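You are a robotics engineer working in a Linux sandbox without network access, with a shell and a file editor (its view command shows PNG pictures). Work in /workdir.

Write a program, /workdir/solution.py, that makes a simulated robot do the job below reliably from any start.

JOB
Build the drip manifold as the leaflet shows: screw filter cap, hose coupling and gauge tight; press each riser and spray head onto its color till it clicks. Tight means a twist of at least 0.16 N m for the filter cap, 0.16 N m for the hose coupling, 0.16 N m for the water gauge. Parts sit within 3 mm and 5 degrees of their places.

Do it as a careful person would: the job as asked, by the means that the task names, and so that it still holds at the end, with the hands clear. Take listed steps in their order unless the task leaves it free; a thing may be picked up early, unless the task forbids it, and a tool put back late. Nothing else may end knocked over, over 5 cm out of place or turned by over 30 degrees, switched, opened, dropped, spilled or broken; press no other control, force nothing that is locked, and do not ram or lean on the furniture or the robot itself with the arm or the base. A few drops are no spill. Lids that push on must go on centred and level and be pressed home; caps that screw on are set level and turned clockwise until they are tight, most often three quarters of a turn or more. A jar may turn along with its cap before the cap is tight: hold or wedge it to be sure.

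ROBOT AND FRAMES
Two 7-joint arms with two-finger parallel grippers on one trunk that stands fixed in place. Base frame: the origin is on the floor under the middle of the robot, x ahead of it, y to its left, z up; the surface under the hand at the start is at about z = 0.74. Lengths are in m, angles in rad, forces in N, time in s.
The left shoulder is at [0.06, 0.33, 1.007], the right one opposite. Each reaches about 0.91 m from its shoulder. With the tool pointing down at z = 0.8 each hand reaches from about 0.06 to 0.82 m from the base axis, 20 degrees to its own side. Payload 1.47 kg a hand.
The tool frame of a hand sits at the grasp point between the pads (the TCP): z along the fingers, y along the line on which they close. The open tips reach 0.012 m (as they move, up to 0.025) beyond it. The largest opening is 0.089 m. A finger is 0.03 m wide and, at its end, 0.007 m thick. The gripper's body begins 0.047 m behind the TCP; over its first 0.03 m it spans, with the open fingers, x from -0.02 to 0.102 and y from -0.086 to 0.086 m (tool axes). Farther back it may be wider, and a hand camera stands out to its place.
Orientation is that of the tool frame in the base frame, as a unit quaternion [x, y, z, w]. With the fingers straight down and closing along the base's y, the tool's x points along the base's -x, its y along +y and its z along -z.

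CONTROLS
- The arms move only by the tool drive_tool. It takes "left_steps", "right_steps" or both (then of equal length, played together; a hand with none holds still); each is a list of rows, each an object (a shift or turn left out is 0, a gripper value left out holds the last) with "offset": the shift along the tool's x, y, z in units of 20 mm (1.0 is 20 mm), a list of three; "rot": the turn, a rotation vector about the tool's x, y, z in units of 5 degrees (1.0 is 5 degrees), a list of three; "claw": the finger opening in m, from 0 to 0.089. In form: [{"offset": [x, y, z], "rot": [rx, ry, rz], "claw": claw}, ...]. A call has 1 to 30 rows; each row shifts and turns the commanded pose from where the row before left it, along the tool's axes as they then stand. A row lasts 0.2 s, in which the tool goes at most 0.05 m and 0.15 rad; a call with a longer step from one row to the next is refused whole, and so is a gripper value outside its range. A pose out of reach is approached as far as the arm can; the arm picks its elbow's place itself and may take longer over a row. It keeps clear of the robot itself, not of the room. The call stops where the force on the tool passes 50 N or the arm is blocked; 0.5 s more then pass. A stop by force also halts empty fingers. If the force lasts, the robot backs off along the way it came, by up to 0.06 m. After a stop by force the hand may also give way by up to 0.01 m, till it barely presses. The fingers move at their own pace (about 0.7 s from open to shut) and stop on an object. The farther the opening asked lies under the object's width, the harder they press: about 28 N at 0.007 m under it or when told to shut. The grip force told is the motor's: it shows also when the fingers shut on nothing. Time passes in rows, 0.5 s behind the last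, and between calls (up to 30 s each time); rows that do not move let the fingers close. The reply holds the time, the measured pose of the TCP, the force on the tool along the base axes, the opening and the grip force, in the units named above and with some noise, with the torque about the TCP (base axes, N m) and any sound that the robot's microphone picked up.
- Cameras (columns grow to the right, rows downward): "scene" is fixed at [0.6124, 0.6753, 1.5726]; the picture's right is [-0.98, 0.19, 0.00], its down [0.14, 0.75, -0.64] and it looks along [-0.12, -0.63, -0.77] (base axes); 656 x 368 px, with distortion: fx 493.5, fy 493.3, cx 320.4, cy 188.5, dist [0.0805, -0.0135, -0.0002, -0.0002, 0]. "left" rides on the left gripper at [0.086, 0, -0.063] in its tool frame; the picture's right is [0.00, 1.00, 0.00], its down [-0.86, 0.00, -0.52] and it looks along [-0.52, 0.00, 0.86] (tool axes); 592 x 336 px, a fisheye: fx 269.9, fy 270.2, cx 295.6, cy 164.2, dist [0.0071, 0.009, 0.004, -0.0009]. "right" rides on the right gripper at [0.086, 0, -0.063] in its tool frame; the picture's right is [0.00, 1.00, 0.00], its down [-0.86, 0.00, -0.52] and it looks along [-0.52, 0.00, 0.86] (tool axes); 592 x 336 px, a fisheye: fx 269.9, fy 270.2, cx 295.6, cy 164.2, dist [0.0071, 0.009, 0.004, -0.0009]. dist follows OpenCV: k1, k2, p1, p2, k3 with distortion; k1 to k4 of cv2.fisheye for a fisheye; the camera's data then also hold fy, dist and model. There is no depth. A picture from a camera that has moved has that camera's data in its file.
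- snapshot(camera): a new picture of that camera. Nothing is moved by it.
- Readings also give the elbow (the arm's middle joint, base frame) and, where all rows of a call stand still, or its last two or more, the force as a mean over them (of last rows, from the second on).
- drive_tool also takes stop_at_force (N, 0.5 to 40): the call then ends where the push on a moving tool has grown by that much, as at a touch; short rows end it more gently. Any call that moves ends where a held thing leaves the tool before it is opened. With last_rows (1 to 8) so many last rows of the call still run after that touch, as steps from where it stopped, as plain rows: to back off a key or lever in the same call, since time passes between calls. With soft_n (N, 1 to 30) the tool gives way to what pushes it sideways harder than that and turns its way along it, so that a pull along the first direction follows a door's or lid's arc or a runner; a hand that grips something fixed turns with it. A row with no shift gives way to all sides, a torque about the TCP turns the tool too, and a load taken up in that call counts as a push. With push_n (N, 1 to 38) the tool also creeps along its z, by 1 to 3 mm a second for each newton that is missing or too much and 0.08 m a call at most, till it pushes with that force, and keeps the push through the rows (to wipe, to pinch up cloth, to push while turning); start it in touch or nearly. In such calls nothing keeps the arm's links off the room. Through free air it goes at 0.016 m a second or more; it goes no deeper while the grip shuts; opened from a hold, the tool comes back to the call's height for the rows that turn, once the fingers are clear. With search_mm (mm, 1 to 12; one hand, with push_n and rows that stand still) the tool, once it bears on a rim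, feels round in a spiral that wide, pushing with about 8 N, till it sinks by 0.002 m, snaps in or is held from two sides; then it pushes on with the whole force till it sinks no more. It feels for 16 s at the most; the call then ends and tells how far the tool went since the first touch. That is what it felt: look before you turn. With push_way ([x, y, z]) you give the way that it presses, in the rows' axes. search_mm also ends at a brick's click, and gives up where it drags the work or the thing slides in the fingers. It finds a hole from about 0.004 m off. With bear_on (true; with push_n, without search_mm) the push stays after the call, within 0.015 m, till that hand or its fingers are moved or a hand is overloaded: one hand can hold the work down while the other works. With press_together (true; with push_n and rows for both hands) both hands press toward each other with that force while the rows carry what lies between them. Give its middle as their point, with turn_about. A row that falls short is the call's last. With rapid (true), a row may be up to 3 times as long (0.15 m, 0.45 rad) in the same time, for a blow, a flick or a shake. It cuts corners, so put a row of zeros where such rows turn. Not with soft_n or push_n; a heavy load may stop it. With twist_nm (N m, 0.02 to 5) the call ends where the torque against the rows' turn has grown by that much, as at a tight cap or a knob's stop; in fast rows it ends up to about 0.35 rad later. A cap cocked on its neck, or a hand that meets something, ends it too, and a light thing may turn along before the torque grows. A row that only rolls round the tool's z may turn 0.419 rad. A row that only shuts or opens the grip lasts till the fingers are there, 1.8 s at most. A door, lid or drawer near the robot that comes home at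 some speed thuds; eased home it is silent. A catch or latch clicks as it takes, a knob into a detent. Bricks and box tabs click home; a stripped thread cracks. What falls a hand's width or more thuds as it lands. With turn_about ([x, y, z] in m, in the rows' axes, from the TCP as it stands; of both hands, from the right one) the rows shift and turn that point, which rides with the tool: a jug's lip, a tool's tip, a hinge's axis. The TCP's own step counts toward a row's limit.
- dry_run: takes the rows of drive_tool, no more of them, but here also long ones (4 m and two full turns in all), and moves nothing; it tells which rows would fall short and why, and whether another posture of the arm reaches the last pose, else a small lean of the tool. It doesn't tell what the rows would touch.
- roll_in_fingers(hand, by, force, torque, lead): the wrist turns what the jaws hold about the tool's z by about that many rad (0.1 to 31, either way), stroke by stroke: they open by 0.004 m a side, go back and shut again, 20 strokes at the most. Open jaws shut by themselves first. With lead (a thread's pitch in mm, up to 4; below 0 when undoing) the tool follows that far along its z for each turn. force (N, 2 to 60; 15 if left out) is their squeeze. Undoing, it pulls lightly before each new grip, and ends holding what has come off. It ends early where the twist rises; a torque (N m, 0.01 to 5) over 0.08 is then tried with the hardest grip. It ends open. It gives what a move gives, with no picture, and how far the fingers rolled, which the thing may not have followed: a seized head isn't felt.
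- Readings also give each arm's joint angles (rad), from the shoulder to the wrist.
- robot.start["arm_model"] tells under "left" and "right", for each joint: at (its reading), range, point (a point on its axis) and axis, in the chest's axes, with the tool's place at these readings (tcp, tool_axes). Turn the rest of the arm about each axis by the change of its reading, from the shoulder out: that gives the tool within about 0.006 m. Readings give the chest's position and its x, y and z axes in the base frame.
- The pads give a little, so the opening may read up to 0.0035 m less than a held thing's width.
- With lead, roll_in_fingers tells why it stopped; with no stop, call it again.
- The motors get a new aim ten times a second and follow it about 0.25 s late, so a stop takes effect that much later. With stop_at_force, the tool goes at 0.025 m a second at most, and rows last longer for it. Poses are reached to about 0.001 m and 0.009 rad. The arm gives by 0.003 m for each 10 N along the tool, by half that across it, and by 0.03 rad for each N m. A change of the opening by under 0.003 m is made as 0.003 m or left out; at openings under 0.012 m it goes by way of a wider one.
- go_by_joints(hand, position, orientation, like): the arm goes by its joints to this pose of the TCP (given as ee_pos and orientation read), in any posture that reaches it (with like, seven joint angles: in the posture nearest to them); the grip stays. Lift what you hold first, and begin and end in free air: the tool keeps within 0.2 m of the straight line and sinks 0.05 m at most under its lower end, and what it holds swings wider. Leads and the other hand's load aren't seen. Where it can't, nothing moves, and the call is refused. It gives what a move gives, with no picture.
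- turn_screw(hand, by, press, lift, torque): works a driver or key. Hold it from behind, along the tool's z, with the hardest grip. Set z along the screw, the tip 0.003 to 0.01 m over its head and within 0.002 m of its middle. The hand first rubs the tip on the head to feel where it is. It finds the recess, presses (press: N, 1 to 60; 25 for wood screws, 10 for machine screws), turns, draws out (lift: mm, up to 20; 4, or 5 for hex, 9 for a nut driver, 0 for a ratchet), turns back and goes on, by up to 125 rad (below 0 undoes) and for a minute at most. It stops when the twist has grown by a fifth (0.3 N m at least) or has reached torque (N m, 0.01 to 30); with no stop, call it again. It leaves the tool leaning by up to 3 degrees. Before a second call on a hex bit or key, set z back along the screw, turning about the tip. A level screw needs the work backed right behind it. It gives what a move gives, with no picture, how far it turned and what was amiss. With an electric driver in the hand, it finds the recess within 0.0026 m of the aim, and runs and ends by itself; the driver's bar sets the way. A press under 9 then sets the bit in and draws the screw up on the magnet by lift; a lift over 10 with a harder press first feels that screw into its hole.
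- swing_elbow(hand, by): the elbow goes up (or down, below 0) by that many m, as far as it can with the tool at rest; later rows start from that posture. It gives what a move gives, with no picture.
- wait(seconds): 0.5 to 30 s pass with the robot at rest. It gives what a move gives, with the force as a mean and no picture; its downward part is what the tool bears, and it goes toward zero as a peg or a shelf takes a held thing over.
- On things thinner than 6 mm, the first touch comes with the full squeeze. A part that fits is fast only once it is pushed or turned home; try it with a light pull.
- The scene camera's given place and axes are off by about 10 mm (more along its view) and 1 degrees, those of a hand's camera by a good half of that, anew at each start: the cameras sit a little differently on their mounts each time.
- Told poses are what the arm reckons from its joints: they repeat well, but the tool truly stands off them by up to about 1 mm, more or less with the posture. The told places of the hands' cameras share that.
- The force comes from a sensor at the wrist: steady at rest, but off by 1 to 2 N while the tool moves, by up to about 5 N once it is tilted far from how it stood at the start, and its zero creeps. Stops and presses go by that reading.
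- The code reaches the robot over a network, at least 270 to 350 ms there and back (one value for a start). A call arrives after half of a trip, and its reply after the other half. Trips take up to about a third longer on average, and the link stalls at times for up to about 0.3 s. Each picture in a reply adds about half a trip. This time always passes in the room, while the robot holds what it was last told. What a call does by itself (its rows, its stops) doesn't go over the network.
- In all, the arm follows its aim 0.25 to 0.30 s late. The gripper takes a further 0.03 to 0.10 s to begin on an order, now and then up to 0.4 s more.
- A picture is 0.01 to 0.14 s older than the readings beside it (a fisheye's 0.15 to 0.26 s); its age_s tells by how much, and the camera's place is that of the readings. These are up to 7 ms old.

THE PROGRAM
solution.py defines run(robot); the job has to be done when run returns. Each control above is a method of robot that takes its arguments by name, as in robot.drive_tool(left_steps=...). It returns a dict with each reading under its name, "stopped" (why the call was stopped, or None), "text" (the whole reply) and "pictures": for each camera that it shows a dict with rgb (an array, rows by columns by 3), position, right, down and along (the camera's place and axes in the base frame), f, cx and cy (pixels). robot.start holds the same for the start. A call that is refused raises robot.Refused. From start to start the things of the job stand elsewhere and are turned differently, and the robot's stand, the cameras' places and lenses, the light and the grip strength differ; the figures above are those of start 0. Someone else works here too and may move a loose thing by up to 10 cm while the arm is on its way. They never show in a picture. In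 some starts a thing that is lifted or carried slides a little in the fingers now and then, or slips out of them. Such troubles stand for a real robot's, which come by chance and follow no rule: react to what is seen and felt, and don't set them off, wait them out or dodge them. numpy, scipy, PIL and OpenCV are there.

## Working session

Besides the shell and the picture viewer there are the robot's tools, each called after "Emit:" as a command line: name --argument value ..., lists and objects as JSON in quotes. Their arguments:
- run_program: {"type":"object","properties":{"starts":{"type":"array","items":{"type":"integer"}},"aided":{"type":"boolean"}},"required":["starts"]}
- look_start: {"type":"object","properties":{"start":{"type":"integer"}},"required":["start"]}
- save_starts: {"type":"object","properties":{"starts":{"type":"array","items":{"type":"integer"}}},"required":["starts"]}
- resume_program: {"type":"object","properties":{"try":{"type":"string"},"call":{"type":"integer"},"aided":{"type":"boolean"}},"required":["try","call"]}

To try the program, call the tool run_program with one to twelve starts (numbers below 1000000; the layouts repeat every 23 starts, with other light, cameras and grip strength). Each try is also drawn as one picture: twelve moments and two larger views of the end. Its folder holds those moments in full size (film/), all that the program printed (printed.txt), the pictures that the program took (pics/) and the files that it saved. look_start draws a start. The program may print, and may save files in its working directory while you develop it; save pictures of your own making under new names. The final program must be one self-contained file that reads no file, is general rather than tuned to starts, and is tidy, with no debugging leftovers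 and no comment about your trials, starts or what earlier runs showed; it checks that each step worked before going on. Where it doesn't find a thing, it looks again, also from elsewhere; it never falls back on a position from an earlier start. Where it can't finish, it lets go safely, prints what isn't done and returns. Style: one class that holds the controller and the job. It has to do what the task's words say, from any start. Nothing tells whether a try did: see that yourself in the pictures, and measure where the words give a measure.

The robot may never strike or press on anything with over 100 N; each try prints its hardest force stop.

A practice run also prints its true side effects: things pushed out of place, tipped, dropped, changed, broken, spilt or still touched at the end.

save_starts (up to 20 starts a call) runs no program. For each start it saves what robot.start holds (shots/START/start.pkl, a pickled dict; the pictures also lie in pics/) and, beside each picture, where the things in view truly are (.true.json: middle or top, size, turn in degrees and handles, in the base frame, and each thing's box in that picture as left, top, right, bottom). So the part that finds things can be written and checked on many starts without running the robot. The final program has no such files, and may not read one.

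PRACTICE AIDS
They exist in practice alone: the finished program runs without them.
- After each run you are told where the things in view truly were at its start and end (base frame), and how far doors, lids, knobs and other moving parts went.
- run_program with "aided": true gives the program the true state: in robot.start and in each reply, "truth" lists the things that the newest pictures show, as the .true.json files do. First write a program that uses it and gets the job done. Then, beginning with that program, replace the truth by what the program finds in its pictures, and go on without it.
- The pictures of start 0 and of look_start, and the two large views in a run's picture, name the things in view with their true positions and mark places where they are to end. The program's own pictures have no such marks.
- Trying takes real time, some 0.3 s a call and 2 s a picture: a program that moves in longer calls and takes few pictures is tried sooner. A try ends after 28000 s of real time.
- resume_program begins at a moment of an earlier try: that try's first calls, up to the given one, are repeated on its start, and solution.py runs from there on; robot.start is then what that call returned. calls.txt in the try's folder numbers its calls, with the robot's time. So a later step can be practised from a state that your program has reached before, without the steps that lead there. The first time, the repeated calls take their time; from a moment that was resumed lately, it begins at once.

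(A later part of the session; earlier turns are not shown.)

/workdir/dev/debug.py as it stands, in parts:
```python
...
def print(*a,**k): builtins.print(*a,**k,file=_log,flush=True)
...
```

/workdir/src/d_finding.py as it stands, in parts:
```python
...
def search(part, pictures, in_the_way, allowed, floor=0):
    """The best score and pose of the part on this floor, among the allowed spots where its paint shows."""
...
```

Emit:
run_program --starts '[17,19,20,47,53,35,69,71,72,74]' --aided true

```text
start 17: the program ran to its end; ended at 1645 s after 884 calls; force stops 0; side effects: none; picture: runs/029_start17/film.png
truly, at the start (base frame, m): drip manifold middle [0.634, 0.024, 0.78], turned -92.0 degrees; filter screen middle [0.433, 0.294, 0.763], turned -134.0 degrees; filter cap middle [0.543, 0.407, 0.754], turned -74.0 degrees; hose coupling middle [0.624, 0.326, 0.753], turned -179.0 degrees; water gauge middle [0.526, 0.273, 0.759], turned -82.0 degrees; red riser middle [0.809, -0.23, 0.748], turned -51.0 degrees; red spray head middle [0.537, 0.087, 0.748], turned 47.0 degrees; yellow riser middle [0.609, -0.218, 0.787], turned -94.0 degrees; yellow spray head middle [0.417, 0.161, 0.748], turned -116.0 degrees; green riser middle [0.448, -0.207, 0.795], turned -94.0 degrees; green spray head middle [0.477, -0.046, 0.748], turned 178.0 degrees; blue riser middle [0.555, -0.215, 0.802], turned -94.0 degrees; blue spray head middle [0.552, 0.019, 0.748], turned -83.0 degrees; riser block middle [0.528, -0.213, 0.749], turned -94.0 degrees; gauge block middle [0.505, 0.17, 0.748], turned -90.0 degrees; thumb nut middle [0.49, 0.513, 0.747], turned -90.0 degrees
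truly, at the end (base frame, m): drip manifold middle [0.635, 0.026, 0.78], turned -92.0 degrees; filter cap middle [0.638, 0.111, 0.824], turned -129.0 degrees; hose coupling middle [0.641, 0.176, 0.822], turned 98.0 degrees; water gauge middle [0.635, 0.041, 0.813], turned -133.0 degrees; red riser middle [0.633, -0.014, 0.823], turned 166.0 degrees; red spray head middle [0.537, 0.087, 0.748], turned 47.0 degrees; yellow riser middle [0.631, -0.051, 0.831], turned -139.0 degrees; yellow spray head middle [0.417, 0.161, 0.748], turned -116.0 degrees; green riser middle [-0.028, -0.2, 0.054], turned 96.0 degrees; green spray head middle [0.477, -0.046, 0.748], turned 178.0 degrees; blue riser middle [0.555, -0.215, 0.803], turned -94.0 degrees; blue spray head middle [0.552, 0.019, 0.748], turned -83.0 degrees; thumb nut middle [0.49, 0.513, 0.747], turned -90.0 degrees; end cap middle [0.47, 0.6, 0.747], turned -90.0 degrees; thumb nut middle [0.56, 0.533, 0.747], turned -90.0 degrees; chain sprocket middle [0.548, 0.615, 0.749], turned -90.0 degrees
n riser is nowhere to be seen.
Setback: the green riser is nowhere to be seen.
Setback: the green riser is nowhere to be seen.
Setback: the green riser is nowhere to be seen.
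Setback: the green riser is nowhere to be seen.
Setback: the green riser is nowhere to be seen.
Setback: the green riser is nowhere to be seen.
Setback: the green riser is nowhere to be seen.
Not done: green riser, blue riser, red spray head, yellow spray head, green spray head, blue spray head.
END t 1644.7 cpu 99 rss 147

start 19: the program ran to its end; ended at 1063 s after 585 calls; force stops 0; side effects: none; picture: runs/029_start19/film.png
truly, at the start (base frame, m): drip manifold middle [0.661, -0.112, 0.78], turned -92.0 degrees; filter screen middle [0.605, 0.133, 0.763], turned -26.0 degrees; filter cap middle [0.616, 0.277, 0.754], turned 28.0 degrees; hose coupling middle [0.494, 0.059, 0.753], turned 99.0 degrees; water gauge middle [0.51, 0.278, 0.759], turned 87.0 degrees; red riser middle [0.551, -0.159, 0.748], turned -147.0 degrees; red spray head middle [0.578, 0.08, 0.748], turned 40.0 degrees; yellow riser middle [0.684, -0.348, 0.787], turned -84.0 degrees; yellow spray head middle [0.657, 0.142, 0.748], turned 0.0 degrees; green riser middle [0.523, -0.366, 0.795], turned -84.0 degrees; green spray head middle [0.593, -0.43, 0.748], turned 48.0 degrees; blue riser middle [0.63, -0.354, 0.802], turned -84.0 degrees; blue spray head middle [0.49, -0.177, 0.748], turned -126.0 degrees; riser block middle [0.603, -0.357, 0.749], turned -84.0 degrees; gauge block middle [0.555, 0.02, 0.748], turned -90.0 degrees
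truly, at the end (base frame, m): drip manifold middle [0.661, -0.111, 0.78], turned -91.0 degrees; filter cap middle [0.663, -0.026, 0.824], turned -25.0 degrees; hose coupling middle [0.665, 0.039, 0.822], turned -176.0 degrees; water gauge middle [0.662, -0.096, 0.813], turned -178.0 degrees; red riser middle [0.66, -0.151, 0.823], turned 166.0 degrees; red spray head middle [0.66, -0.151, 0.858], turned 164.0 degrees; yellow riser middle [0.66, -0.188, 0.831], turned -23.0 degrees; yellow spray head middle [0.66, -0.188, 0.873], turned 164.0 degrees; green riser middle [0.659, -0.225, 0.838], turned -41.0 degrees; green spray head middle [0.659, -0.225, 0.888], turned 179.0 degrees; blue riser middle [0.658, -0.262, 0.846], turned -72.0 degrees; blue spray head middle [0.658, -0.262, 0.903], turned -106.0 degrees; thumb nut middle [0.54, 0.363, 0.747], turned -90.0 degrees
Setback: the filter cap is not where it was.
The manifold is built.
END t 1063.1 cpu 35 rss 147

start 20: the program ran to its end; ended at 1064 s after 586 calls; force stops 0; side effects: none; picture: runs/029_start20/film.png
truly, at the start (base frame, m): drip manifold middle [0.633, -0.068, 0.78], turned -91.0 degrees; filter screen middle [0.549, 0.166, 0.763], turned -105.0 degrees; filter cap middle [0.462, 0.158, 0.754], turned 40.0 degrees; hose coupling middle [0.62, 0.281, 0.753], turned -166.0 degrees; water gauge middle [0.466, 0.305, 0.759], turned -177.0 degrees; red riser middle [0.5, -0.227, 0.748], turned -102.0 degrees; red spray head middle [0.443, -0.034, 0.748], turned 83.0 degrees; yellow riser middle [0.651, -0.297, 0.787], turned -90.0 degrees; yellow spray head middle [0.485, -0.023, 0.748], turned -29.0 degrees; green riser middle [0.489, -0.297, 0.795],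 turned -90.0 degrees; green spray head middle [0.425, -0.321, 0.748], turned 9.0 degrees; blue riser middle [0.597, -0.297, 0.802], turned -90.0 degrees; blue spray head middle [0.475, -0.15, 0.748], turned -70.0 degrees; gauge block middle [0.505, 0.07, 0.748], turned -90.0 degrees; riser block middle [0.57, -0.297, 0.749], turned -90.0 degrees; thumb nut middle [0.49, 0.413, 0.747], turned -90.0 degrees
truly, at the end (base frame, m): drip manifold middle [0.633, -0.07, 0.78], turned -91.0 degrees; filter cap middle [0.634, 0.015, 0.824], turned 24.0 degrees; hose coupling middle [0.634, 0.08, 0.822], turned 124.0 degrees; water gauge middle [0.633, -0.055, 0.813], turned -122.0 degrees; red spray head middle [0.633, -0.11, 0.858], turned 150.0 degrees; yellow riser middle [0.632, -0.147, 0.831], turned -27.0 degrees; yellow spray head middle [0.632, -0.147, 0.873], turned 179.0 degrees; green riser middle [0.632, -0.184, 0.838], turned -45.0 degrees; blue riser middle [0.632, -0.221, 0.846], turned -76.0 degrees; thumb nut middle [0.49, 0.413, 0.747], turned -90.0 degrees; thumb nut middle [0.56, 0.433, 0.747], turned -90.0 degrees
Setback: the water gauge slipped from the fingers.
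The manifold is built.
END t 1064.0 cpu 34 rss 146

start 47: the program ran to its end; ended at 1212 s after 668 calls; force stops 0; side effects: none; picture: runs/029_start47/film.png
truly, at the start (base frame, m): drip manifold middle [0.682, -0.085, 0.78], turned -90.0 degrees; filter screen middle [0.571, 0.181, 0.763], turned 80.0 degrees; filter cap middle [0.807, 0.222, 0.754], turned 157.0 degrees; hose coupling middle [0.555, -0.079, 0.753], turned 108.0 degrees; water gauge middle [0.502, 0.085, 0.759], turned -152.0 degrees; red riser middle [0.816, -0.35, 0.748], turned -97.0 degrees; red spray head middle [0.603, -0.128, 0.748], turned 94.0 degrees; yellow riser middle [0.653, -0.332, 0.787], turned -93.0 degrees; yellow spray head middle [0.666, 0.185, 0.748], turned 120.0 degrees; green riser middle [0.491, -0.324, 0.795], turned -93.0 degrees; green spray head middle [0.605, -0.204, 0.748], turned 5.0 degrees; blue riser middle [0.599, -0.33, 0.802], turned -93.0 degrees; blue spray head middle [0.626, 0.214, 0.748], turned -108.0 degrees; riser block middle [0.572, -0.328, 0.749], turned -93.0 degrees; gauge block middle [0.555, 0.02, 0.748], turned -90.0 degrees; thumb nut middle [0.54, 0.363, 0.747], turned -90.0 degrees
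truly, at the end (base frame, m): drip manifold middle [0.683, -0.086, 0.78], turned -90.0 degrees; filter cap middle [0.683, -0.001, 0.824], turned 122.0 degrees; hose coupling middle [0.683, 0.064, 0.822], turned 113.0 degrees; water gauge middle [0.683, -0.071, 0.813], turned -148.0 degrees; red riser middle [0.682, -0.126, 0.823], turned -178.0 degrees; red spray head middle [0.682, -0.126, 0.858], turned 149.0 degrees; yellow riser middle [0.682, -0.163, 0.831], turned -37.0 degrees; yellow spray head middle [0.682, -0.163, 0.873], turned 180.0 degrees; green riser middle [0.682, -0.2, 0.838], turned -81.0 degrees; green spray head middle [0.682, -0.2, 0.888], turned 163.0 degrees; blue riser middle [0.682, -0.237, 0.846], turned -101.0 degrees; blue spray head middle [0.682, -0.237, 0.903], turned 0.0 degrees; end cap middle [0.52, 0.45, 0.747], turned -90.0 degrees; thumb nut middle [0.54, 0.363, 0.747], turned -90.0 degrees; chain sprocket middle [0.598, 0.465, 0.749], turned -90.0 degrees
Setback: the filter screen is not where it was.
Setback: the filter screen is not where it was.
Setback: the blue spray head slipped from the fingers.
The manifold is built.
END t 1212.1 cpu 42 rss 147

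start 53: the program ran to its end; ended at 1076 s after 624 calls; force stops 0; side effects: none; picture: runs/029_start53/film.png
truly, at the start (base frame, m): drip manifold middle [0.632, -0.085, 0.78], turned -90.0 degrees; filter screen middle [0.533, 0.187, 0.763], turned 167.0 degrees; filter cap middle [0.436, -0.076, 0.754], turned -110.0 degrees; hose coupling middle [0.469, 0.145, 0.753], turned -40.0 degrees; water gauge middle [0.496, 0.262, 0.759], turned -163.0 degrees; red riser middle [0.542, -0.311, 0.748], turned -86.0 degrees; red spray head middle [0.67, 0.155, 0.748], turned -35.0 degrees; yellow riser middle [0.619, -0.367, 0.787], turned -84.0 degrees; yellow spray head middle [0.503, -0.11, 0.748], turned 75.0 degrees; green riser middle [0.458, -0.382, 0.795], turned -84.0 degrees; green spray head middle [0.682, -0.349, 0.748], turned -121.0 degrees; blue riser middle [0.566, -0.372, 0.802], turned -84.0 degrees; blue spray head middle [0.789, -0.332, 0.748], turned 67.0 degrees; riser block middle [0.539, -0.374, 0.749], turned -84.0 degrees; gauge block middle [0.505, 0.02, 0.748], turned -90.0 degrees; thumb nut middle [0.49, 0.363, 0.747], turned -90.0 degrees
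truly, at the end (base frame, m): drip manifold middle [0.634, -0.085, 0.78], turned -90.0 degrees; filter cap middle [0.634, 0.0, 0.824], turned -39.0 degrees; hose coupling middle [0.635, 0.065, 0.822], turned 85.0 degrees; water gauge middle [0.634, -0.07, 0.813], turned -163.0 degrees; red riser middle [0.634, -0.125, 0.823], turned -153.0 degrees; red spray head middle [0.634, -0.125, 0.858], turned 166.0 degrees; yellow riser middle [0.633, -0.162, 0.831], turned -38.0 degrees; yellow spray head middle [0.633, -0.162, 0.873], turned -180.0 degrees; green riser middle [0.633, -0.199, 0.838], turned -72.0 degrees; green spray head middle [0.633, -0.199, 0.888], turned -180.0 degrees; blue riser middle [0.633, -0.236, 0.846], turned -56.0 degrees; blue spray head middle [0.633, -0.236, 0.903], turned -75.0 degrees; thumb nut middle [0.49, 0.363, 0.747], turned -90.0 degrees; chain sprocket middle [0.548, 0.465, 0.749], turned -90.0 degrees; riser block middle [0.538, -0.374, 0.749], turned -84.0 degrees; thumb nut middle [0.56, 0.383, 0.747], turned -90.0 degrees
Setback: the filter cap is not where it was.
The manifold is built.
END t 1076.2 cpu 37 rss 147

start 35: the program ran to its end; ended at 1042 s after 585 calls; force stops 0; side effects: none; picture: runs/029_start35/film.png
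truly, at the start (base frame, m): drip manifold middle [0.629, 0.031, 0.78], turned -90.0 degrees; filter screen middle [0.451, 0.311, 0.763], turned -107.0 degrees; filter cap middle [0.637, 0.377, 0.754], turned 19.0 degrees; hose coupling middle [0.538, 0.316, 0.753], turned -126.0 degrees; water gauge middle [0.414, 0.058, 0.759], turned 38.0 degrees; red riser middle [0.616, -0.256, 0.748], turned -108.0 degrees; red spray head middle [0.469, -0.277, 0.748], turned 9.0 degrees; yellow riser middle [0.651, -0.197, 0.787], turned -90.0 degrees; yellow spray head middle [0.523, 0.022, 0.748], turned -66.0 degrees; green riser middle [0.489, -0.197, 0.795], turned -90.0 degrees; green spray head middle [0.46, -0.053, 0.748], turned 56.0 degrees; blue riser middle [0.597, -0.197, 0.802], turned -90.0 degrees; blue spray head middle [0.52, 0.102, 0.748], turned 48.0 degrees; riser block middle [0.57, -0.197, 0.749], turned -90.0 degrees; gauge block middle [0.505, 0.17, 0.748], turned -90.0 degrees
truly, at the end (base frame, m): drip manifold middle [0.628, 0.034, 0.78], turned -90.0 degrees; filter cap middle [0.628, 0.119, 0.824], turned 6.0 degrees; hose coupling middle [0.628, 0.184, 0.822], turned 116.0 degrees; water gauge middle [0.628, 0.049, 0.813], turned 105.0 degrees; red riser middle [0.628, -0.006, 0.823], turned 155.0 degrees; red spray head middle [0.628, -0.006, 0.858], turned 171.0 degrees; yellow riser middle [0.628, -0.043, 0.831], turned -30.0 degrees; yellow spray head middle [0.628, -0.043, 0.873], turned 172.0 degrees; green spray head middle [0.628, -0.08, 0.888], turned -175.0 degrees; blue riser middle [0.628, -0.117, 0.846], turned -79.0 degrees; blue spray head middle [0.628, -0.117, 0.903], turned -165.0 degrees
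The manifold is built.
END t 1042.3 cpu 33 rss 146

start 69: the program ran to its end; ended at 1263 s after 677 calls; force stops 0; side effects: none; picture: runs/029_start69/film.png
truly, at the start (base frame, m): drip manifold middle [0.683, -0.013, 0.78], turned -135.0 degrees; filter screen middle [0.607, 0.037, 0.763], turned 178.0 degrees; filter cap middle [0.767, 0.223, 0.754], turned -107.0 degrees; hose coupling middle [0.682, 0.242, 0.753], turned 143.0 degrees; water gauge middle [0.503, 0.082, 0.759], turned 14.0 degrees; red riser middle [0.509, -0.045, 0.748], turned -133.0 degrees; red spray head middle [0.367, -0.039, 0.748], turned 33.0 degrees; yellow riser middle [0.498, -0.231, 0.787], turned -141.0 degrees; yellow spray head middle [0.591, 0.138, 0.748], turned -113.0 degrees; green riser middle [0.396, -0.105, 0.795], turned -141.0 degrees; green spray head middle [0.327, -0.08, 0.748], turned 26.0 degrees; blue riser middle [0.464, -0.189, 0.802], turned -141.0 degrees; blue spray head middle [0.543, -0.319, 0.748], turned -50.0 degrees; riser block middle [0.447, -0.168, 0.749], turned -141.0 degrees; gauge block middle [0.654, 0.152, 0.748], turned -135.0 degrees; manifold leaflet middle [0.787, -0.13, 0.873], turned -135.0 degrees
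truly, at the end (base frame, m): drip manifold middle [0.68, -0.01, 0.78], turned -135.0 degrees; filter cap middle [0.74, 0.051, 0.824], turned -137.0 degrees; hose coupling middle [0.785, 0.097, 0.822], turned 144.0 degrees; water gauge middle [0.69, 0.001, 0.813], turned -33.0 degrees; red riser middle [0.652, -0.038, 0.823], turned 139.0 degrees; red spray head middle [0.652, -0.038, 0.858], turned 130.0 degrees; yellow riser middle [0.626, -0.064, 0.831], turned 173.0 degrees; yellow spray head middle [0.626, -0.064, 0.873], turned 150.0 degrees; green riser middle [0.6, -0.091, 0.838], turned 147.0 degrees; green spray head middle [0.6, -0.091, 0.888], turned 150.0 degrees; blue riser middle [0.574, -0.117, 0.846], turned 173.0 degrees; blue spray head middle [0.574, -0.117, 0.903], turned 150.0 degrees
The manifold is built.
END t 1263.1 cpu 32 rss 146

start 71: the program ran to its end; ended at 1042 s after 572 calls; force stops 0; side effects: none; picture: runs/029_start71/film.png
truly, at the start (base frame, m): drip manifold middle [0.57, 0.119, 0.78], turned -95.0 degrees; filter screen middle [0.601, 0.495, 0.763], turned -84.0 degrees; filter cap middle [0.687, 0.388, 0.754], turned 37.0 degrees; hose coupling middle [0.451, 0.292, 0.753], turned 112.0 degrees; water gauge middle [0.478, 0.381, 0.759], turned 178.0 degrees; red riser middle [0.444, 0.109, 0.748], turned -115.0 degrees; red spray head middle [0.48, 0.026, 0.748], turned -53.0 degrees; yellow riser middle [0.59, -0.117, 0.787], turned -91.0 degrees; yellow spray head middle [0.432, 0.035, 0.748], turned 160.0 degrees; green riser middle [0.428, -0.115, 0.795], turned -91.0 degrees; green spray head middle [0.386, -0.173, 0.748], turned 55.0 degrees; blue riser middle [0.536, -0.116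, 0.802], turned -91.0 degrees; blue spray head middle [0.387, 0.191, 0.748], turned 26.0 degrees; gauge block middle [0.455, 0.22, 0.748], turned -90.0 degrees; riser block middle [0.509, -0.116, 0.749], turned -91.0 degrees; thumb nut middle [0.44, 0.563, 0.747], turned -90.0 degrees
truly, at the end (base frame, m): drip manifold middle [0.569, 0.118, 0.78], turned -96.0 degrees; filter cap middle [0.577, 0.202, 0.824], turned 21.0 degrees; hose coupling middle [0.583, 0.267, 0.822], turned 109.0 degrees; water gauge middle [0.57, 0.132, 0.813], turned 133.0 degrees; red riser middle [0.565, 0.078, 0.823], turned 163.0 degrees; red spray head middle [0.565, 0.078, 0.858], turned 160.0 degrees; yellow riser middle [0.561, 0.041, 0.831], turned -22.0 degrees; yellow spray head middle [0.561, 0.041, 0.873], turned 175.0 degrees; green riser middle [0.558, 0.004, 0.838], turned -41.0 degrees; green spray head middle [0.558, 0.004, 0.888], turned -170.0 degrees; blue riser middle [0.554, -0.033, 0.846], turned -74.0 degrees; blue spray head middle [0.554, -0.033, 0.903], turned -143.0 degrees; motor capacitor middle [0.595, 0.56, 0.766], turned -90.0 degrees; gauge block middle [0.455, 0.22, 0.748], turned -90.0 degrees
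Setback: the filter cap is not where it was.
The manifold is built.
END t 1042.0 cpu 32 rss 147

start 72: the program ran to its end; ended at 1096 s after 607 calls; force stops 1, the hardest at 50 N; side effects: none; picture: runs/029_start72/film.png
truly, at the start (base frame, m): drip manifold middle [0.599, -0.044, 0.78], turned -90.0 degrees; filter screen middle [0.561, 0.214, 0.763], turned 60.0 degrees; filter cap middle [0.666, 0.286, 0.754], turned 108.0 degrees; hose coupling middle [0.505, 0.292, 0.753], turned 138.0 degrees; water gauge middle [0.41, 0.149, 0.759], turned -114.0 degrees; red riser middle [0.447, -0.337, 0.748], turned -151.0 degrees; red spray head middle [0.43, 0.088, 0.748], turned -85.0 degrees; yellow riser middle [0.681, -0.292, 0.787], turned -80.0 degrees; yellow spray head middle [0.487, -0.135, 0.748], turned 54.0 degrees; green riser middle [0.521, -0.32, 0.795], turned -80.0 degrees; green spray head middle [0.768, -0.365, 0.748], turned -19.0 degrees; blue riser middle [0.627, -0.302, 0.802], turned -80.0 degrees; blue spray head middle [0.481, 0.01, 0.748], turned -137.0 degrees; gauge block middle [0.505, 0.07, 0.748], turned -90.0 degrees; thumb nut middle [0.49, 0.413, 0.747], turned -90.0 degrees; thumb nut middle [0.56, 0.433, 0.747], turned -90.0 degrees
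truly, at the end (base frame, m): drip manifold middle [0.597, -0.045, 0.78], turned -90.0 degrees; filter cap middle [0.597, 0.04, 0.824], turned 102.0 degrees; hose coupling middle [0.597, 0.105, 0.822], turned 85.0 degrees; water gauge middle [0.597, -0.03, 0.813], turned -57.0 degrees; red riser middle [0.598, -0.085, 0.823], turned 152.0 degrees; red spray head middle [0.597, -0.085, 0.858], turned 165.0 degrees; yellow riser middle [0.598, -0.122, 0.831], turned -16.0 degrees; yellow spray head middle [0.598, -0.122, 0.873], turned -149.0 degrees; green riser middle [0.598, -0.159, 0.838], turned -34.0 degrees; green spray head middle [0.598, -0.159, 0.888], turned 46.0 degrees; blue riser middle [0.598, -0.196, 0.846], turned -65.0 degrees; blue spray head middle [0.598, -0.196, 0.903], turned -74.0 degrees; end cap middle [0.47, 0.5, 0.747], turned -90.0 degrees; thumb nut middle [0.49, 0.413, 0.747], turned -90.0 degrees; chain sprocket middle [0.548, 0.515, 0.749], turned -90.0 degrees; thumb nut middle [0.56, 0.433, 0.747], turned -90.0 degrees
Setback: the green spray head is not where it was.
The manifold is built.
END t 1096.0 cpu 35 rss 147

start 74: the program ran to its end; ended at 975 s after 556 calls; force stops 0; side effects: none; picture: runs/029_start74/film.png
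truly, at the start (base frame, m): drip manifold middle [0.639, 0.129, 0.78], turned -91.0 degrees; filter screen middle [0.535, 0.14, 0.763], turned 92.0 degrees; filter cap middle [0.479, 0.374, 0.754], turned -48.0 degrees; hose coupling middle [0.478, 0.301, 0.753], turned 69.0 degrees; water gauge middle [0.673, 0.366, 0.759], turned 167.0 degrees; red riser middle [0.751, -0.191, 0.748], turned -106.0 degrees; red spray head middle [0.529, 0.041, 0.748], turned 67.0 degrees; yellow riser middle [0.651, -0.147, 0.787], turned -90.0 degrees; yellow spray head middle [0.527, -0.071, 0.748], turned 26.0 degrees; green riser middle [0.489, -0.147, 0.795], turned -90.0 degrees; green spray head middle [0.463, 0.098, 0.748], turned -8.0 degrees; blue riser middle [0.597, -0.147, 0.802], turned -90.0 degrees; blue spray head middle [0.717, -0.144, 0.748], turned -96.0 degrees; gauge block middle [0.505, 0.22, 0.748], turned -90.0 degrees; riser block middle [0.57, -0.147, 0.749], turned -90.0 degrees; thumb nut middle [0.49, 0.563, 0.747], turned -90.0 degrees
truly, at the end (base frame, m): drip manifold middle [0.637, 0.131, 0.78], turned -91.0 degrees; filter cap middle [0.639, 0.216, 0.824], turned -25.0 degrees; hose coupling middle [0.64, 0.281, 0.822], turned 114.0 degrees; water gauge middle [0.638, 0.146, 0.813], turned 167.0 degrees; red riser middle [0.637, 0.091, 0.823], turned 160.0 degrees; red spray head middle [0.637, 0.091, 0.858], turned 163.0 degrees; yellow riser middle [0.636, 0.054, 0.831], turned -14.0 degrees; yellow spray head middle [0.636, 0.054, 0.873], turned -167.0 degrees; green riser middle [0.635, 0.017, 0.838], turned -30.0 degrees; green spray head middle [0.635, 0.017, 0.888], turned 178.0 degrees; blue riser middle [0.634, -0.02, 0.846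], turned -59.0 degrees; blue spray head middle [0.634, -0.02, 0.903], turned -137.0 degrees; thumb nut middle [0.49, 0.563, 0.747], turned -90.0 degrees; end cap middle [0.47, 0.65, 0.747], turned -90.0 degrees; thumb nut middle [0.56, 0.583, 0.747], turned -90.0 degrees
The manifold is built.
END t 975.0 cpu 32 rss 146
```

```bash
cd /workdir; grep -h RETEST runs/029*/log.txt | sed 's/np.float64//g' | cut -c1-200; grep Setback runs/029_start17/log.txt | uniq -c; n=$(grep -m1 "== green riser loose" runs/029_start17/log.txt | awk '{print $6}'); W=200 ./lg 029_start17 $n $((n+32))
```

```text
RETEST filter cap [(0.01, -129.0), (0.25, -129.0)]
RETEST hose coupling [(0.03, 98.0), (0.25, 98.0)]
RETEST water gauge [(0.01, -133.0), (0.25, -133.0)]
RETEST filter cap [(0.02, -25.0), (0.19, -26.0)]
RETEST hose coupling [(-0.01, -176.0), (0.2, -176.0)]
RETEST water gauge [(0.0, -179.0), (0.23, -179.0)]
RETEST filter cap [(-0.01, 25.0), (0.17, 25.0), (0.26, 24.0)]
RETEST hose coupling [(0.0, 124.0), (0.2, 124.0)]
RETEST water gauge [(-0.02, -121.0), (0.2, -122.0)]
RETEST filter cap [(0.0, 6.0), (0.21, 6.0)]
RETEST hose coupling [(0.01, 116.0), (0.19, 116.0)]
RETEST water gauge [(0.01, 105.0), (0.21, 105.0)]
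RETEST filter cap [(-0.01, 123.0), (0.25, 122.0)]
RETEST hose coupling [(0.01, 113.0), (0.22, 113.0)]
RETEST water gauge [(-0.04, -148.0), (0.18, -148.0)]
RETEST filter cap [(-0.01, -39.0), (0.18, -39.0)]
RETEST hose coupling [(0.0, 86.0), (0.24, 85.0)]
RETEST water gauge [(-0.01, -162.0), (0.3, -163.0)]
RETEST filter cap [(-0.05, -137.0), (0.19, -137.0)]
RETEST hose coupling [(0.01, 144.0), (0.27, 143.0)]
RETEST water gauge [(-0.01, -33.0), (0.24, -33.0)]
RETEST filter cap [(-0.02, 21.0), (0.18, 21.0)]
RETEST hose coupling [(0.0, 109.0), (0.22, 109.0)]
RETEST water gauge [(0.0, 133.0), (0.22, 133.0)]
RETEST filter cap [(0.0, 102.0), (0.21, 102.0)]
RETEST hose coupling [(0.01, 85.0), (0.21, 85.0)]
RETEST water gauge [(0.0, -57.0), (0.22, -57.0)]
RETEST filter cap [(0.0, -25.0), (0.21, -25.0)]
RETEST hose coupling [(-0.01, 114.0), (0.21, 114.0)]
RETEST water gauge [(-0.02, 167.0), (0.21, 167.0)]
      1 Setback: the water gauge does not go onto its port.
      1 Setback: the green riser slipped from the fingers.
     11 Setback: the green riser is nowhere to be seen.
404 r 4 t 740.0 [629. -51.5 195.5] F [0.1 0. -0.1] w 0.0
== green riser loose call 404 t 740.0 cpu 29
 pick right width 12.5 11 slant 0 direct True clutter True z [-0. -0. -1.] [0.08 -0.11 0.22 2.39 0.03 0.86 2.11]
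406 r 9 t 743.3 [448.1 -207.6 151.3] F [0.2 0.3 0.2] w 0.0 q [0.17 -0.11 0.13 2.39 0.02 0.86 2.11] 
407 r 1 t 744.8 [448.3 -207.2 151.4] F [-0.2 0.4 -0.1] w 22.9
408 TRUE man [635. 26.] -92.0 TRUE part [447. -207. 55.] -94.0 0
 confirm 0.85 [447.04 -206.6 55.] moved [-0.73 0.28 0.] axis [0. 0. 1.] 1.0
409 r 6 {'saf': 5} t 748.0 [446.7 -206. 111.] F [-0.1 0.1 0.4] w 22.9
410 TRUE man [635. 26.] -92.0 TRUE part [447. -207. 55.] -94.0 0
 confirm 0.89 [447.1 -206.6 55.] moved [0.06 -0. 0.] axis [0. 0. 1.] 1.0
411 r 4 {'saf': 5} t 750.5 [447.9 -206.8 87.3] F [0.1 0.2 -0.1] w 22.9
412 r 1 t 751.8 [447.8 -206.8 87.4] F [0.2 0.4 0.] w 12.8
413 TRUE man [635. 26.] -92.0 TRUE part [448. -207. 55.] -94.0 0
414 r 4 t 754.0 [447.8 -206.6 141.9] F [0. 0.4 -0.2] w 0.0 q 2.143 ['stopped in row 4 (right hand): the held thing left the tool; the commanded pose is now the measured one']
Setback: the green riser slipped from the fingers.
== green riser lost call 414 t 754.0 cpu 30
415 r 3 t 755.4 [447.4 -206.7 181.1] F [0.1 0.4 0.2] w 0.0 q 2.136 ['heard: thud']
417 r 24 t 761.6 [445.9 -210.8 231.3] F [0.2 0.1 -0.3] w 0.0 q [0.46 -0.32 -0.21 2.38 0.07 0.95 -0.83] 
418 TRUE man [635. 26.] -92.0 TRUE part [-28. -200. -686.] 96.0 92
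 search green riser 0.00 None
 search green riser 0.00 None
420 r 14 t 766.3 [443.6 -204. 230.6] F [-0.4 -0.3 0.1] w 0.0 q [0.2 -0.3 0.18 2.37 -0.1 0.96 0.95] 
421 TRUE man [635. 26.] -92.0 TRUE part [-28. -200. -686.] 96.0 92
 search green riser 0.23 (array([592.68, -96.74, 55.]), array([0., 0., 1.]))
 search green riser 0.39 (array([612.5 , -77.41, 26.28]), array([0.71, 0.7 , -0.05]))
423 r 16 t 771.8 [498. -72.3 229.4] F [-0.1 0.2 -0.3] w 0.0 q [0.38 0.04 0.11 2.02 0.15 0.96 -0.91] 
424 TRUE man [635. 26.] -92.0 TRUE part [-28. -200. -686.] 96.0 92
 search green riser 0.23 (array([592.89, -88.11, 55.]), array([0., 0., 1.]))
 search green riser 0.35 (array([612.34, -108.67, 26.28]), array([0.68, -0.73, -0.05]))
426 r 16 t 777.4 [577.8 -299.4 231.] F [-0.1 -0.3 0.3] w 0.0 q [0.21 0.06 -0.12 2. -0.12 0.94 0.69] 
427 TRUE man [635. 26.] -92.0 TRUE part [-28. -200. -686.] 96.0 92
 search green riser 0.19 (array([593.13, -88.15, 55.]), array([0., 0., 1.]))
 search green riser 0.30 (array([611.85, -110.63, 26.28]), array([0.66, -0.75, -0.05]))
429 r 16 t 782.8 [679.6 -299.3 231.1] F [0.2 0. -0.2] w 0.0 q [-0.05 0.49 0.05 1.4 0.15 1.22 -1.37] 
430 TRUE man [635. 26.] -92.0 TRUE part [-28. -200. -686.] 96.0 92
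 search green riser 0.19 (array([593.13, -88.15, 55.]), array([0., 0., 1.]))
 search green riser 0.30 (array([611.85, -110.63, 26.28]), array([0.66, -0.75, -0.05]))
432 r 14 t 787.7 [290.1 -479. 328.6] F [0.1 0.1 0.] w 0.0 q [-0.3 -0.72 -0.18 2.35 -0.12 1.5 -2.01] 
434 l 19 t 792.9 [628.6 25. 229.6] F [-0.3 0.6 -0.4] w 51.1 q [0.49 0.52 0.06 1.36 -0.17 1.15 0.86] 
435 TRUE man [635. 26.] -92.0 TRUE part [-28. -200. -686.] 96.0 92
 search green riser 0.19 (array([593.13, -88.15, 55.]), array([0., 0., 1.]))
 search green riser 0.30 (array([611.85, -110.63, 26.28]), array([0.66, -0.75, -0.05]))
```

```bash
cd /workdir; cat > v/t.py <<'E'
import glob,re,collections
import numpy as np
for f in sorted(glob.glob('runs/02[0-9]*/log.txt')):
    L=open(f).read().split('\n')
    for i,l in enumerate(L):
        if 'slipped' in l:
            prev=[x for x in L[:i] if re.match(r'\d+ [lr] ',x)]
            before=[re.search(r'TRUE part (.*)',x)[1] for x in L[:i] if 'TRUE part' in x]
            after=[re.search(r'TRUE part (.*)',x)[1] for x in L[i:] if 'TRUE part' in x]
            g=lambda x: re.sub(' +',' ',re.match(r'\d+ ([lr] \d+) .*?t \S+ (\[.*?\])',x).expand(r'\1 \2'))
            print(f.split('/')[1][:12],l[13:-26],'| last',re.sub(' +',' ',before[-1]) if before else '','|',g(prev[-2]),'>',g(prev[-1]),re.findall(r'row \d+',prev[-1]),'| after',re.sub(' +',' ',after[0]) if after else None)
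E
./py v/t.py
```

```text
021_start2 water gauge | last [477. 381. 19.] 179.0 0 | l 1 [477.2 381.3 44.7] > l 4 [477.8 381.8 99.9] ['row 4'] | after [477. 381. 19.] 178.0 0
022_start46 water gauge | last [504. 82. 19.] 14.0 0 | l 1 [503.9 84.2 47.6] > l 4 [503.7 84.1 102.4] ['row 4'] | after [502. 83. 19.] 15.0 0
022_start47 yellow riser | last [ 653. -333. 48.] -93.0 0 | r 1 [ 653.7 -332.8 72.3] > r 4 [ 653.1 -332.4 127.2] ['row 4'] | after [ 653. -332. 48.] -110.0 0
022_start50 red spray head | last [ 606. -184. 8.] 140.0 90 | l 4 [ 598.7 -187.6 85.1] > l 12 [507.8 -57.5 110.5] ['row 10'] | after [ 114. -71. -732.] -93.0 94
022_start52 yellow spray head | last [ 468. -206. 9.] 2.0 94 | l 4 [ 467.9 -209.4 83.6] > l 23 [ 537.4 -133. 200.3] ['row 10'] | after [289. 478. 366.] 57.0 166
027_start17 hose coupling | last [623. 327. 13.] 171.0 104 | l 1 [628.2 325.3 29.7] > l 4 [627.7 325. 84.8] ['row 4'] | after [644. 325. 13.] 151.0 104
027_start17 hose coupling | last [644. 326. 13.] 149.0 104 | l 1 [647.7 324. 30.2] > l 4 [647.4 323.7 85.6] ['row 4'] | after [632. 325. 20.] 167.0 180
027_start47 hose coupling | last [555. -79. 13.] 108.0 104 | l 1 [555.4 -82.2 32.3] > l 4 [554.9 -81.2 87.3] ['row 4'] | after [564. -98. 13.] 55.0 104
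029_start17 green riser | last [ 448. -207. 55.] -94.0 0 | r 1 [ 447.8 -206.8 87.4] > r 4 [ 447.8 -206.6 141.9] ['row 4'] | after [ -28. -200. -686.] 96.0 92
029_start20 water gauge | last [466. 305. 19.] -177.0 0 | l 1 [465.9 304.8 40.7] > l 4 [466. 304.5 96.3] ['row 4'] | after [465. 305. 19.] 177.0 0
029_start47 blue spray head | last [626. 214. 9.] 173.0 90 | r 1 [626.7 215.3 30.6] > r 4 [626.4 216. 86.3] ['row 4'] | after [660. 218. 8.] 177.0 90
```

```bash
cd /workdir && n=$(grep -m1 "== water gauge held" runs/029_start17/log.txt | awk '{print $6}'); W=170 ./lg 029_start17 $((n-4)) $((n+50)) | cut -c1-170
```

```text
190 TRUE man [634. 26.] -92.0 TRUE part [526. 273. 19.] -82.0 0
 confirm 0.78 [524.85 271.32 18.95] moved [0.04 -0.82 -0.] axis [0. 0. 1.] 1.0
191 l 4 {'saf': 5} t 377.4 [524.3 271.1 40.5] F [0.1 0.1 -0.1] w 53.3
192 l 1 t 379.3 [524.4 271.1 40.7] F [-0.8 0.3 2.5] w 41.2
193 TRUE man [634. 26.] -92.0 TRUE part [525. 272. 19.] -83.0 0
194 l 4 t 381.4 [524.3 271.7 95.2] F [-0.3 0.4 -0.6] w 41.2
== water gauge held call 194 t 381.4 cpu 22
196 l 13 t 385.4 [634.9 39.6 128.9] F [-0.4 0.9 -1.1] w 41.2 q [0.1 0.76 0.54 1.33 -0.39 1.16 -1.19] 
197 TRUE man [634. 26.] -92.0 TRUE part [637. 44. 108.] -140.0 0
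 hold [0.41 0.3 0.18 0.16 0.38] [-0.17 1.19 -3.58] -0.5 SLID true-old [-5.51 -0.74 0.1] tilt 0 0
 refit 0.71 [-0.33 -1.44 -0. -0.16] at [632.84 25.09] -92.00
198 l 4 {'saf': 4} t 387.9 [634.9 40.1 106.4] F [-0.2 0.6 -0.8] w 41.2
199 TRUE man [634. 26.] -92.0 TRUE part [637. 45. 85.] -140.0 1
 hold [0.46 0.22 0.19 0.17] [0. -0.35 0.] -0.0 true-old [-4.96 -1.63 3.03] tilt 0 1
 refit 0.66 [-0.67 0.41 -0. -0.13] at [633.28 25.74] -92.13
200 l 2 {'saf': 4} t 389.7 [634.1 40.3 105.] F [-0.5 0.6 -0.7] w 41.2
201 l 6 {'push_n': 4.3} t 391.8 [634.2 40.2 105.] F [-0.4 0.6 3.6] w 41.2
 foot [0.27 -0.14 3.81] tilt 0.3
202 l 2 t 393.1 [633.4 40.6 122.5] F [0.1 0.5 -0.7] w 41.2
203 TRUE man [634. 26.] -92.0 TRUE part [636. 46. 101.] -140.0 1
 hold [0.36 0.19 0.14 0.19] [0. 0.37 0.] -0.0 true-old [-5.76 -1.52 3.23] tilt 0 1
 refit 0.68 [0.06 -0.08 -0. 0.19] at [633.19 25.69] -91.95
204 l 4 {'saf': 4} t 395.6 [637. 39.9 105.] F [0.1 0.5 -0.4] w 41.2
205 l 6 {'push_n': 4.6} t 397.6 [637.1 39.7 105.] F [0.2 0.5 3.6] w 41.2
 foot [0.03 2.44 3.82] tilt 0.6
206 l 2 t 398.9 [636. 40.4 121.7] F [0. 0.5 -0.5] w 41.2
207 TRUE man [634. 26.] -92.0 TRUE part [638. 46. 100.] -140.0 0
 hold [0.38 0.21 0.16 0.17] [0. 0.18 0.] -0.0 true-old [-5.56 -1.45 3.42] tilt 1 0
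 refit 0.67 [0.14 0.12 -0. -0.07] at [633.31 25.54] -92.01
208 l 4 {'saf': 4} t 401.2 [633.7 40.2 105.] F [0. 0.3 -0.3] w 41.2
209 l 6 {'push_n': 4.7} t 403.4 [633.7 39.4 105.1] F [-0.5 0.9 3.9] w 41.2
 foot [0.57 -1.3 3.92] tilt 0.1
210 l 2 t 404.6 [633. 40.2 122.1] F [-0.3 0.5 -1.] w 41.2
211 TRUE man [634. 26.] -92.0 TRUE part [635. 45. 100.] -140.0 0
 hold [0.37 0.22 0.2 0.19] [0. 0.16 0.] -0.0 true-old [-5.05 -1.46 3.52] tilt 0 0
 refit 0.65 [-0.02 -0.25 -0. 0.01] at [633.06 25.57] -92.01
212 l 4 {'saf': 4} t 406.9 [635.6 41.3 105.1] F [0.1 0.6 -1.1] w 41.2
213 l 6 {'push_n': 3.9} t 408.9 [635.8 41. 105.] F [0.5 0.3 2.4] w 41.2
 foot [-1.13 0.84 3.82] tilt 0.1
214 l 2 t 410.1 [635.3 41.7 122.3] F [0. 0.4 -0.6] w 41.2
215 TRUE man [634. 26.] -92.0 TRUE part [637. 47. 100.] -140.0 1
 hold [0.37 0.21 0.15 0.19] [0. -0.41 0.] -0.0 true-old [-5.49 -1.95 3.7] tilt 0 1
 refit 0.68 [-0.29 -0.19 -0. 0.] at [632.88 25.86] -92.00
216 l 4 {'saf': 4} t 412.5 [633.8 39.4 105.1] F [-0.1 0.5 -0.9] w 41.2
217 l 6 {'push_n': 4.1} t 414.5 [634.1 39.1 104.7] F [-0.4 0.5 3.3] w 41.2
 foot [1.23 -0.21 3.53] tilt 0.1
218 l 2 t 415.9 [633.6 38.8 122.5] F [0.1 0.6 -0.9] w 41.2
219 TRUE man [634. 26.] -92.0 TRUE part [635. 44. 100.] -140.0 0
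 hold [0.36 0.19 0.19 0.18] [0. 0.11 0.] -0.0 true-old [-5.1 -1.14 3.67] tilt 0 0
 refit 0.67 [0.1 0.51 -0. 0.1] at [633.39 25.74] -91.90
220 l 4 {'saf': 4} t 418.4 [633.8 41.7 105.4] F [0. 0. -0.9] w 41.2
221 l 6 {'push_n': 4.1} t 420.5 [634.2 41.4 105.1] F [-0.3 0.4 3.5] w 41.2
 foot [-1.21 -0.78 3.93] tilt 0.1
222 l 2 t 421.7 [633.5 42.5 121.9] F [-0.1 0. -0.7] w 41.2
223 TRUE man [634. 26.] -92.0 TRUE part [636. 47. 100.] -140.0 0
 hold [0.35 0.2 0.19 0.19] [0. -0.19 0.] -0.0 true-old [-4.87 -2.25 3.58] tilt 0 0
 refit 0.67 [0.01 -0.03 -0. -0.08] at [633.37 25.73] -91.98
224 l 4 {'saf': 4} t 424.1 [635.9 38.1 105.1] F [0. 0.7 -1.1] w 41.2
225 l 6 {'push_n': 3.9} t 426.1 [636.1 37.8 104.8] F [-0.6 0.9 3.5] w 41.2
 foot [2.27 1.54 3.63] tilt 0.3
226 l 3 t 427.6 [635. 38.4 122.5] F [0.3 0.6 -0.6] w 41.2
227 l 2 t 428.9 [635.8 38.7 142.1] F [-0.4 0.4 -0.8] w 41.2
Setback: the water gauge does not go onto its port.
== water gauge held call 227 t 428.9 cpu 22
 place [532. -80. 18.95] [0. 0. 1.] z [-0.01 -0. -1.]
229 l 5 t 433.1 [531.7 -80.9 99.2] F [0. 0.6 -0.7] w 41.2
230 l 3 t 434.7 [533. -80.1 48.4] F [0. 0.4 -0.7] w 41.2
231 l 8 {'saf': 3} t 436.6 [533.9 -81.3 41.] F [0. 1. 0.1] w 41.2 q -1.274 ["stopped in row 5 (left hand): the force on the tool changed by as much as was asked; the comm
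232 l 1 t 437.9 [532.7 -80.7 41.] F [0.2 0.6 0.3] w 53.3
233 l 4 t 439.6 [533.3 -80.5 100.7] F [0.1 0.4 -0.2] w 53.3
== water gauge loose call 233 t 439.6 cpu 24
 pick left width 42 11 slant 0 direct True clutter True z [-0. -0. -1.] [0.27 0.74 0.61 1.47 -0.45 1.07 -1.38]
234 l 2 t 441.1 [532.2 -80.4 105.3] F [-0.2 0.6 -0.4] w 53.3
235 TRUE man [634. 26.] -92.0 TRUE part [538. -77. 19.] -164.0 0
 confirm 0.70 [536.62 -76.91 18.95] moved [4.62 3.09 0.] axis [0. 0. 1.] 1.0
236 l 6 {'saf': 5} t 444.6 [537. -76.8 64.3] F [-0.2 0.8 -0.1] w 53.3
237 TRUE man [634. 26.] -92.0 TRUE part [538. -77. 19.] -164.0 0
 confirm 0.77 [536.6 -76.93 18.95] moved [-0.02 -0.02 0.] axis [0. 0. 1.] 1.0
238 l 4 {'saf': 5} t 447.2 [536.3 -76.8 40.] F [0. 0. -0.1] w 53.3
239 l 1 t 449.2 [536.3 -76.7 40.1] F [0. 0.1 0.] w 41.9
240 TRUE man [634. 26.] -92.0 TRUE part [537. -76. 19.] -163.0 1
241 l 4 t 451.4 [535.6 -76.6 95.3] F [-0.3 0.4 -0.7] w 41.9
== water gauge held call 241 t 451.4 cpu 25
243 l 7 t 454.0 [633.8 41.1 128.3] F [0. 0.6 -1.] w 41.9
244 TRUE man [634. 26.] -92.0 TRUE part [635. 41. 107.] -144.0 1
 hold [0.42 0.19 0.2 0.17] [0. 1.56 0.] -0.0 true-old [-0.75 -0.48 0.08] tilt 0 1
 refit 0.68 [0.05 -0.23 -0. 0.12] at [633.13 25.68] -91.86
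```

```bash
cd /workdir && cat > v/t.py <<'E'
import glob,re,collections
import numpy as np
for f in sorted(glob.glob('runs/02[1-9]*/log.txt')):
    part=None; first=False
    for l in open(f):
        if l.startswith('=='): m=re.match(r'== (.*) (\w+) call (\d+)',l); part=m[1]; call=m[3]; first=True
        m=re.search(r'pick (\w+) width \S+ \d+ slant (-?\d+)',l)
        if m: slant=m[2]
        if l.strip().startswith('hold') and 'true-old' in l:
            v=[np.array(x.split(),float) for x in re.findall(r'\[(.*?)\]',l)]
            if first and (np.linalg.norm(v[-1])>3.6 or 'SLID' in l): print(f.split('/')[1][:12],call,part,slant,re.sub(' +',' ',l.strip())[5:])
            first=False
E
./py v/t.py | cut -c1-190
```

```text
Traceback (most recent call last):
  File "/workdir/v/t.py", line 11, in <module>
    if first and (np.linalg.norm(v[-1])>3.6 or 'SLID' in l): print(f.split('/')[1][:12],call,part,slant,re.sub(' +',' ',l.strip())[5:])
                                                                                                  ^^^^^
NameError: name 'slant' is not defined
```

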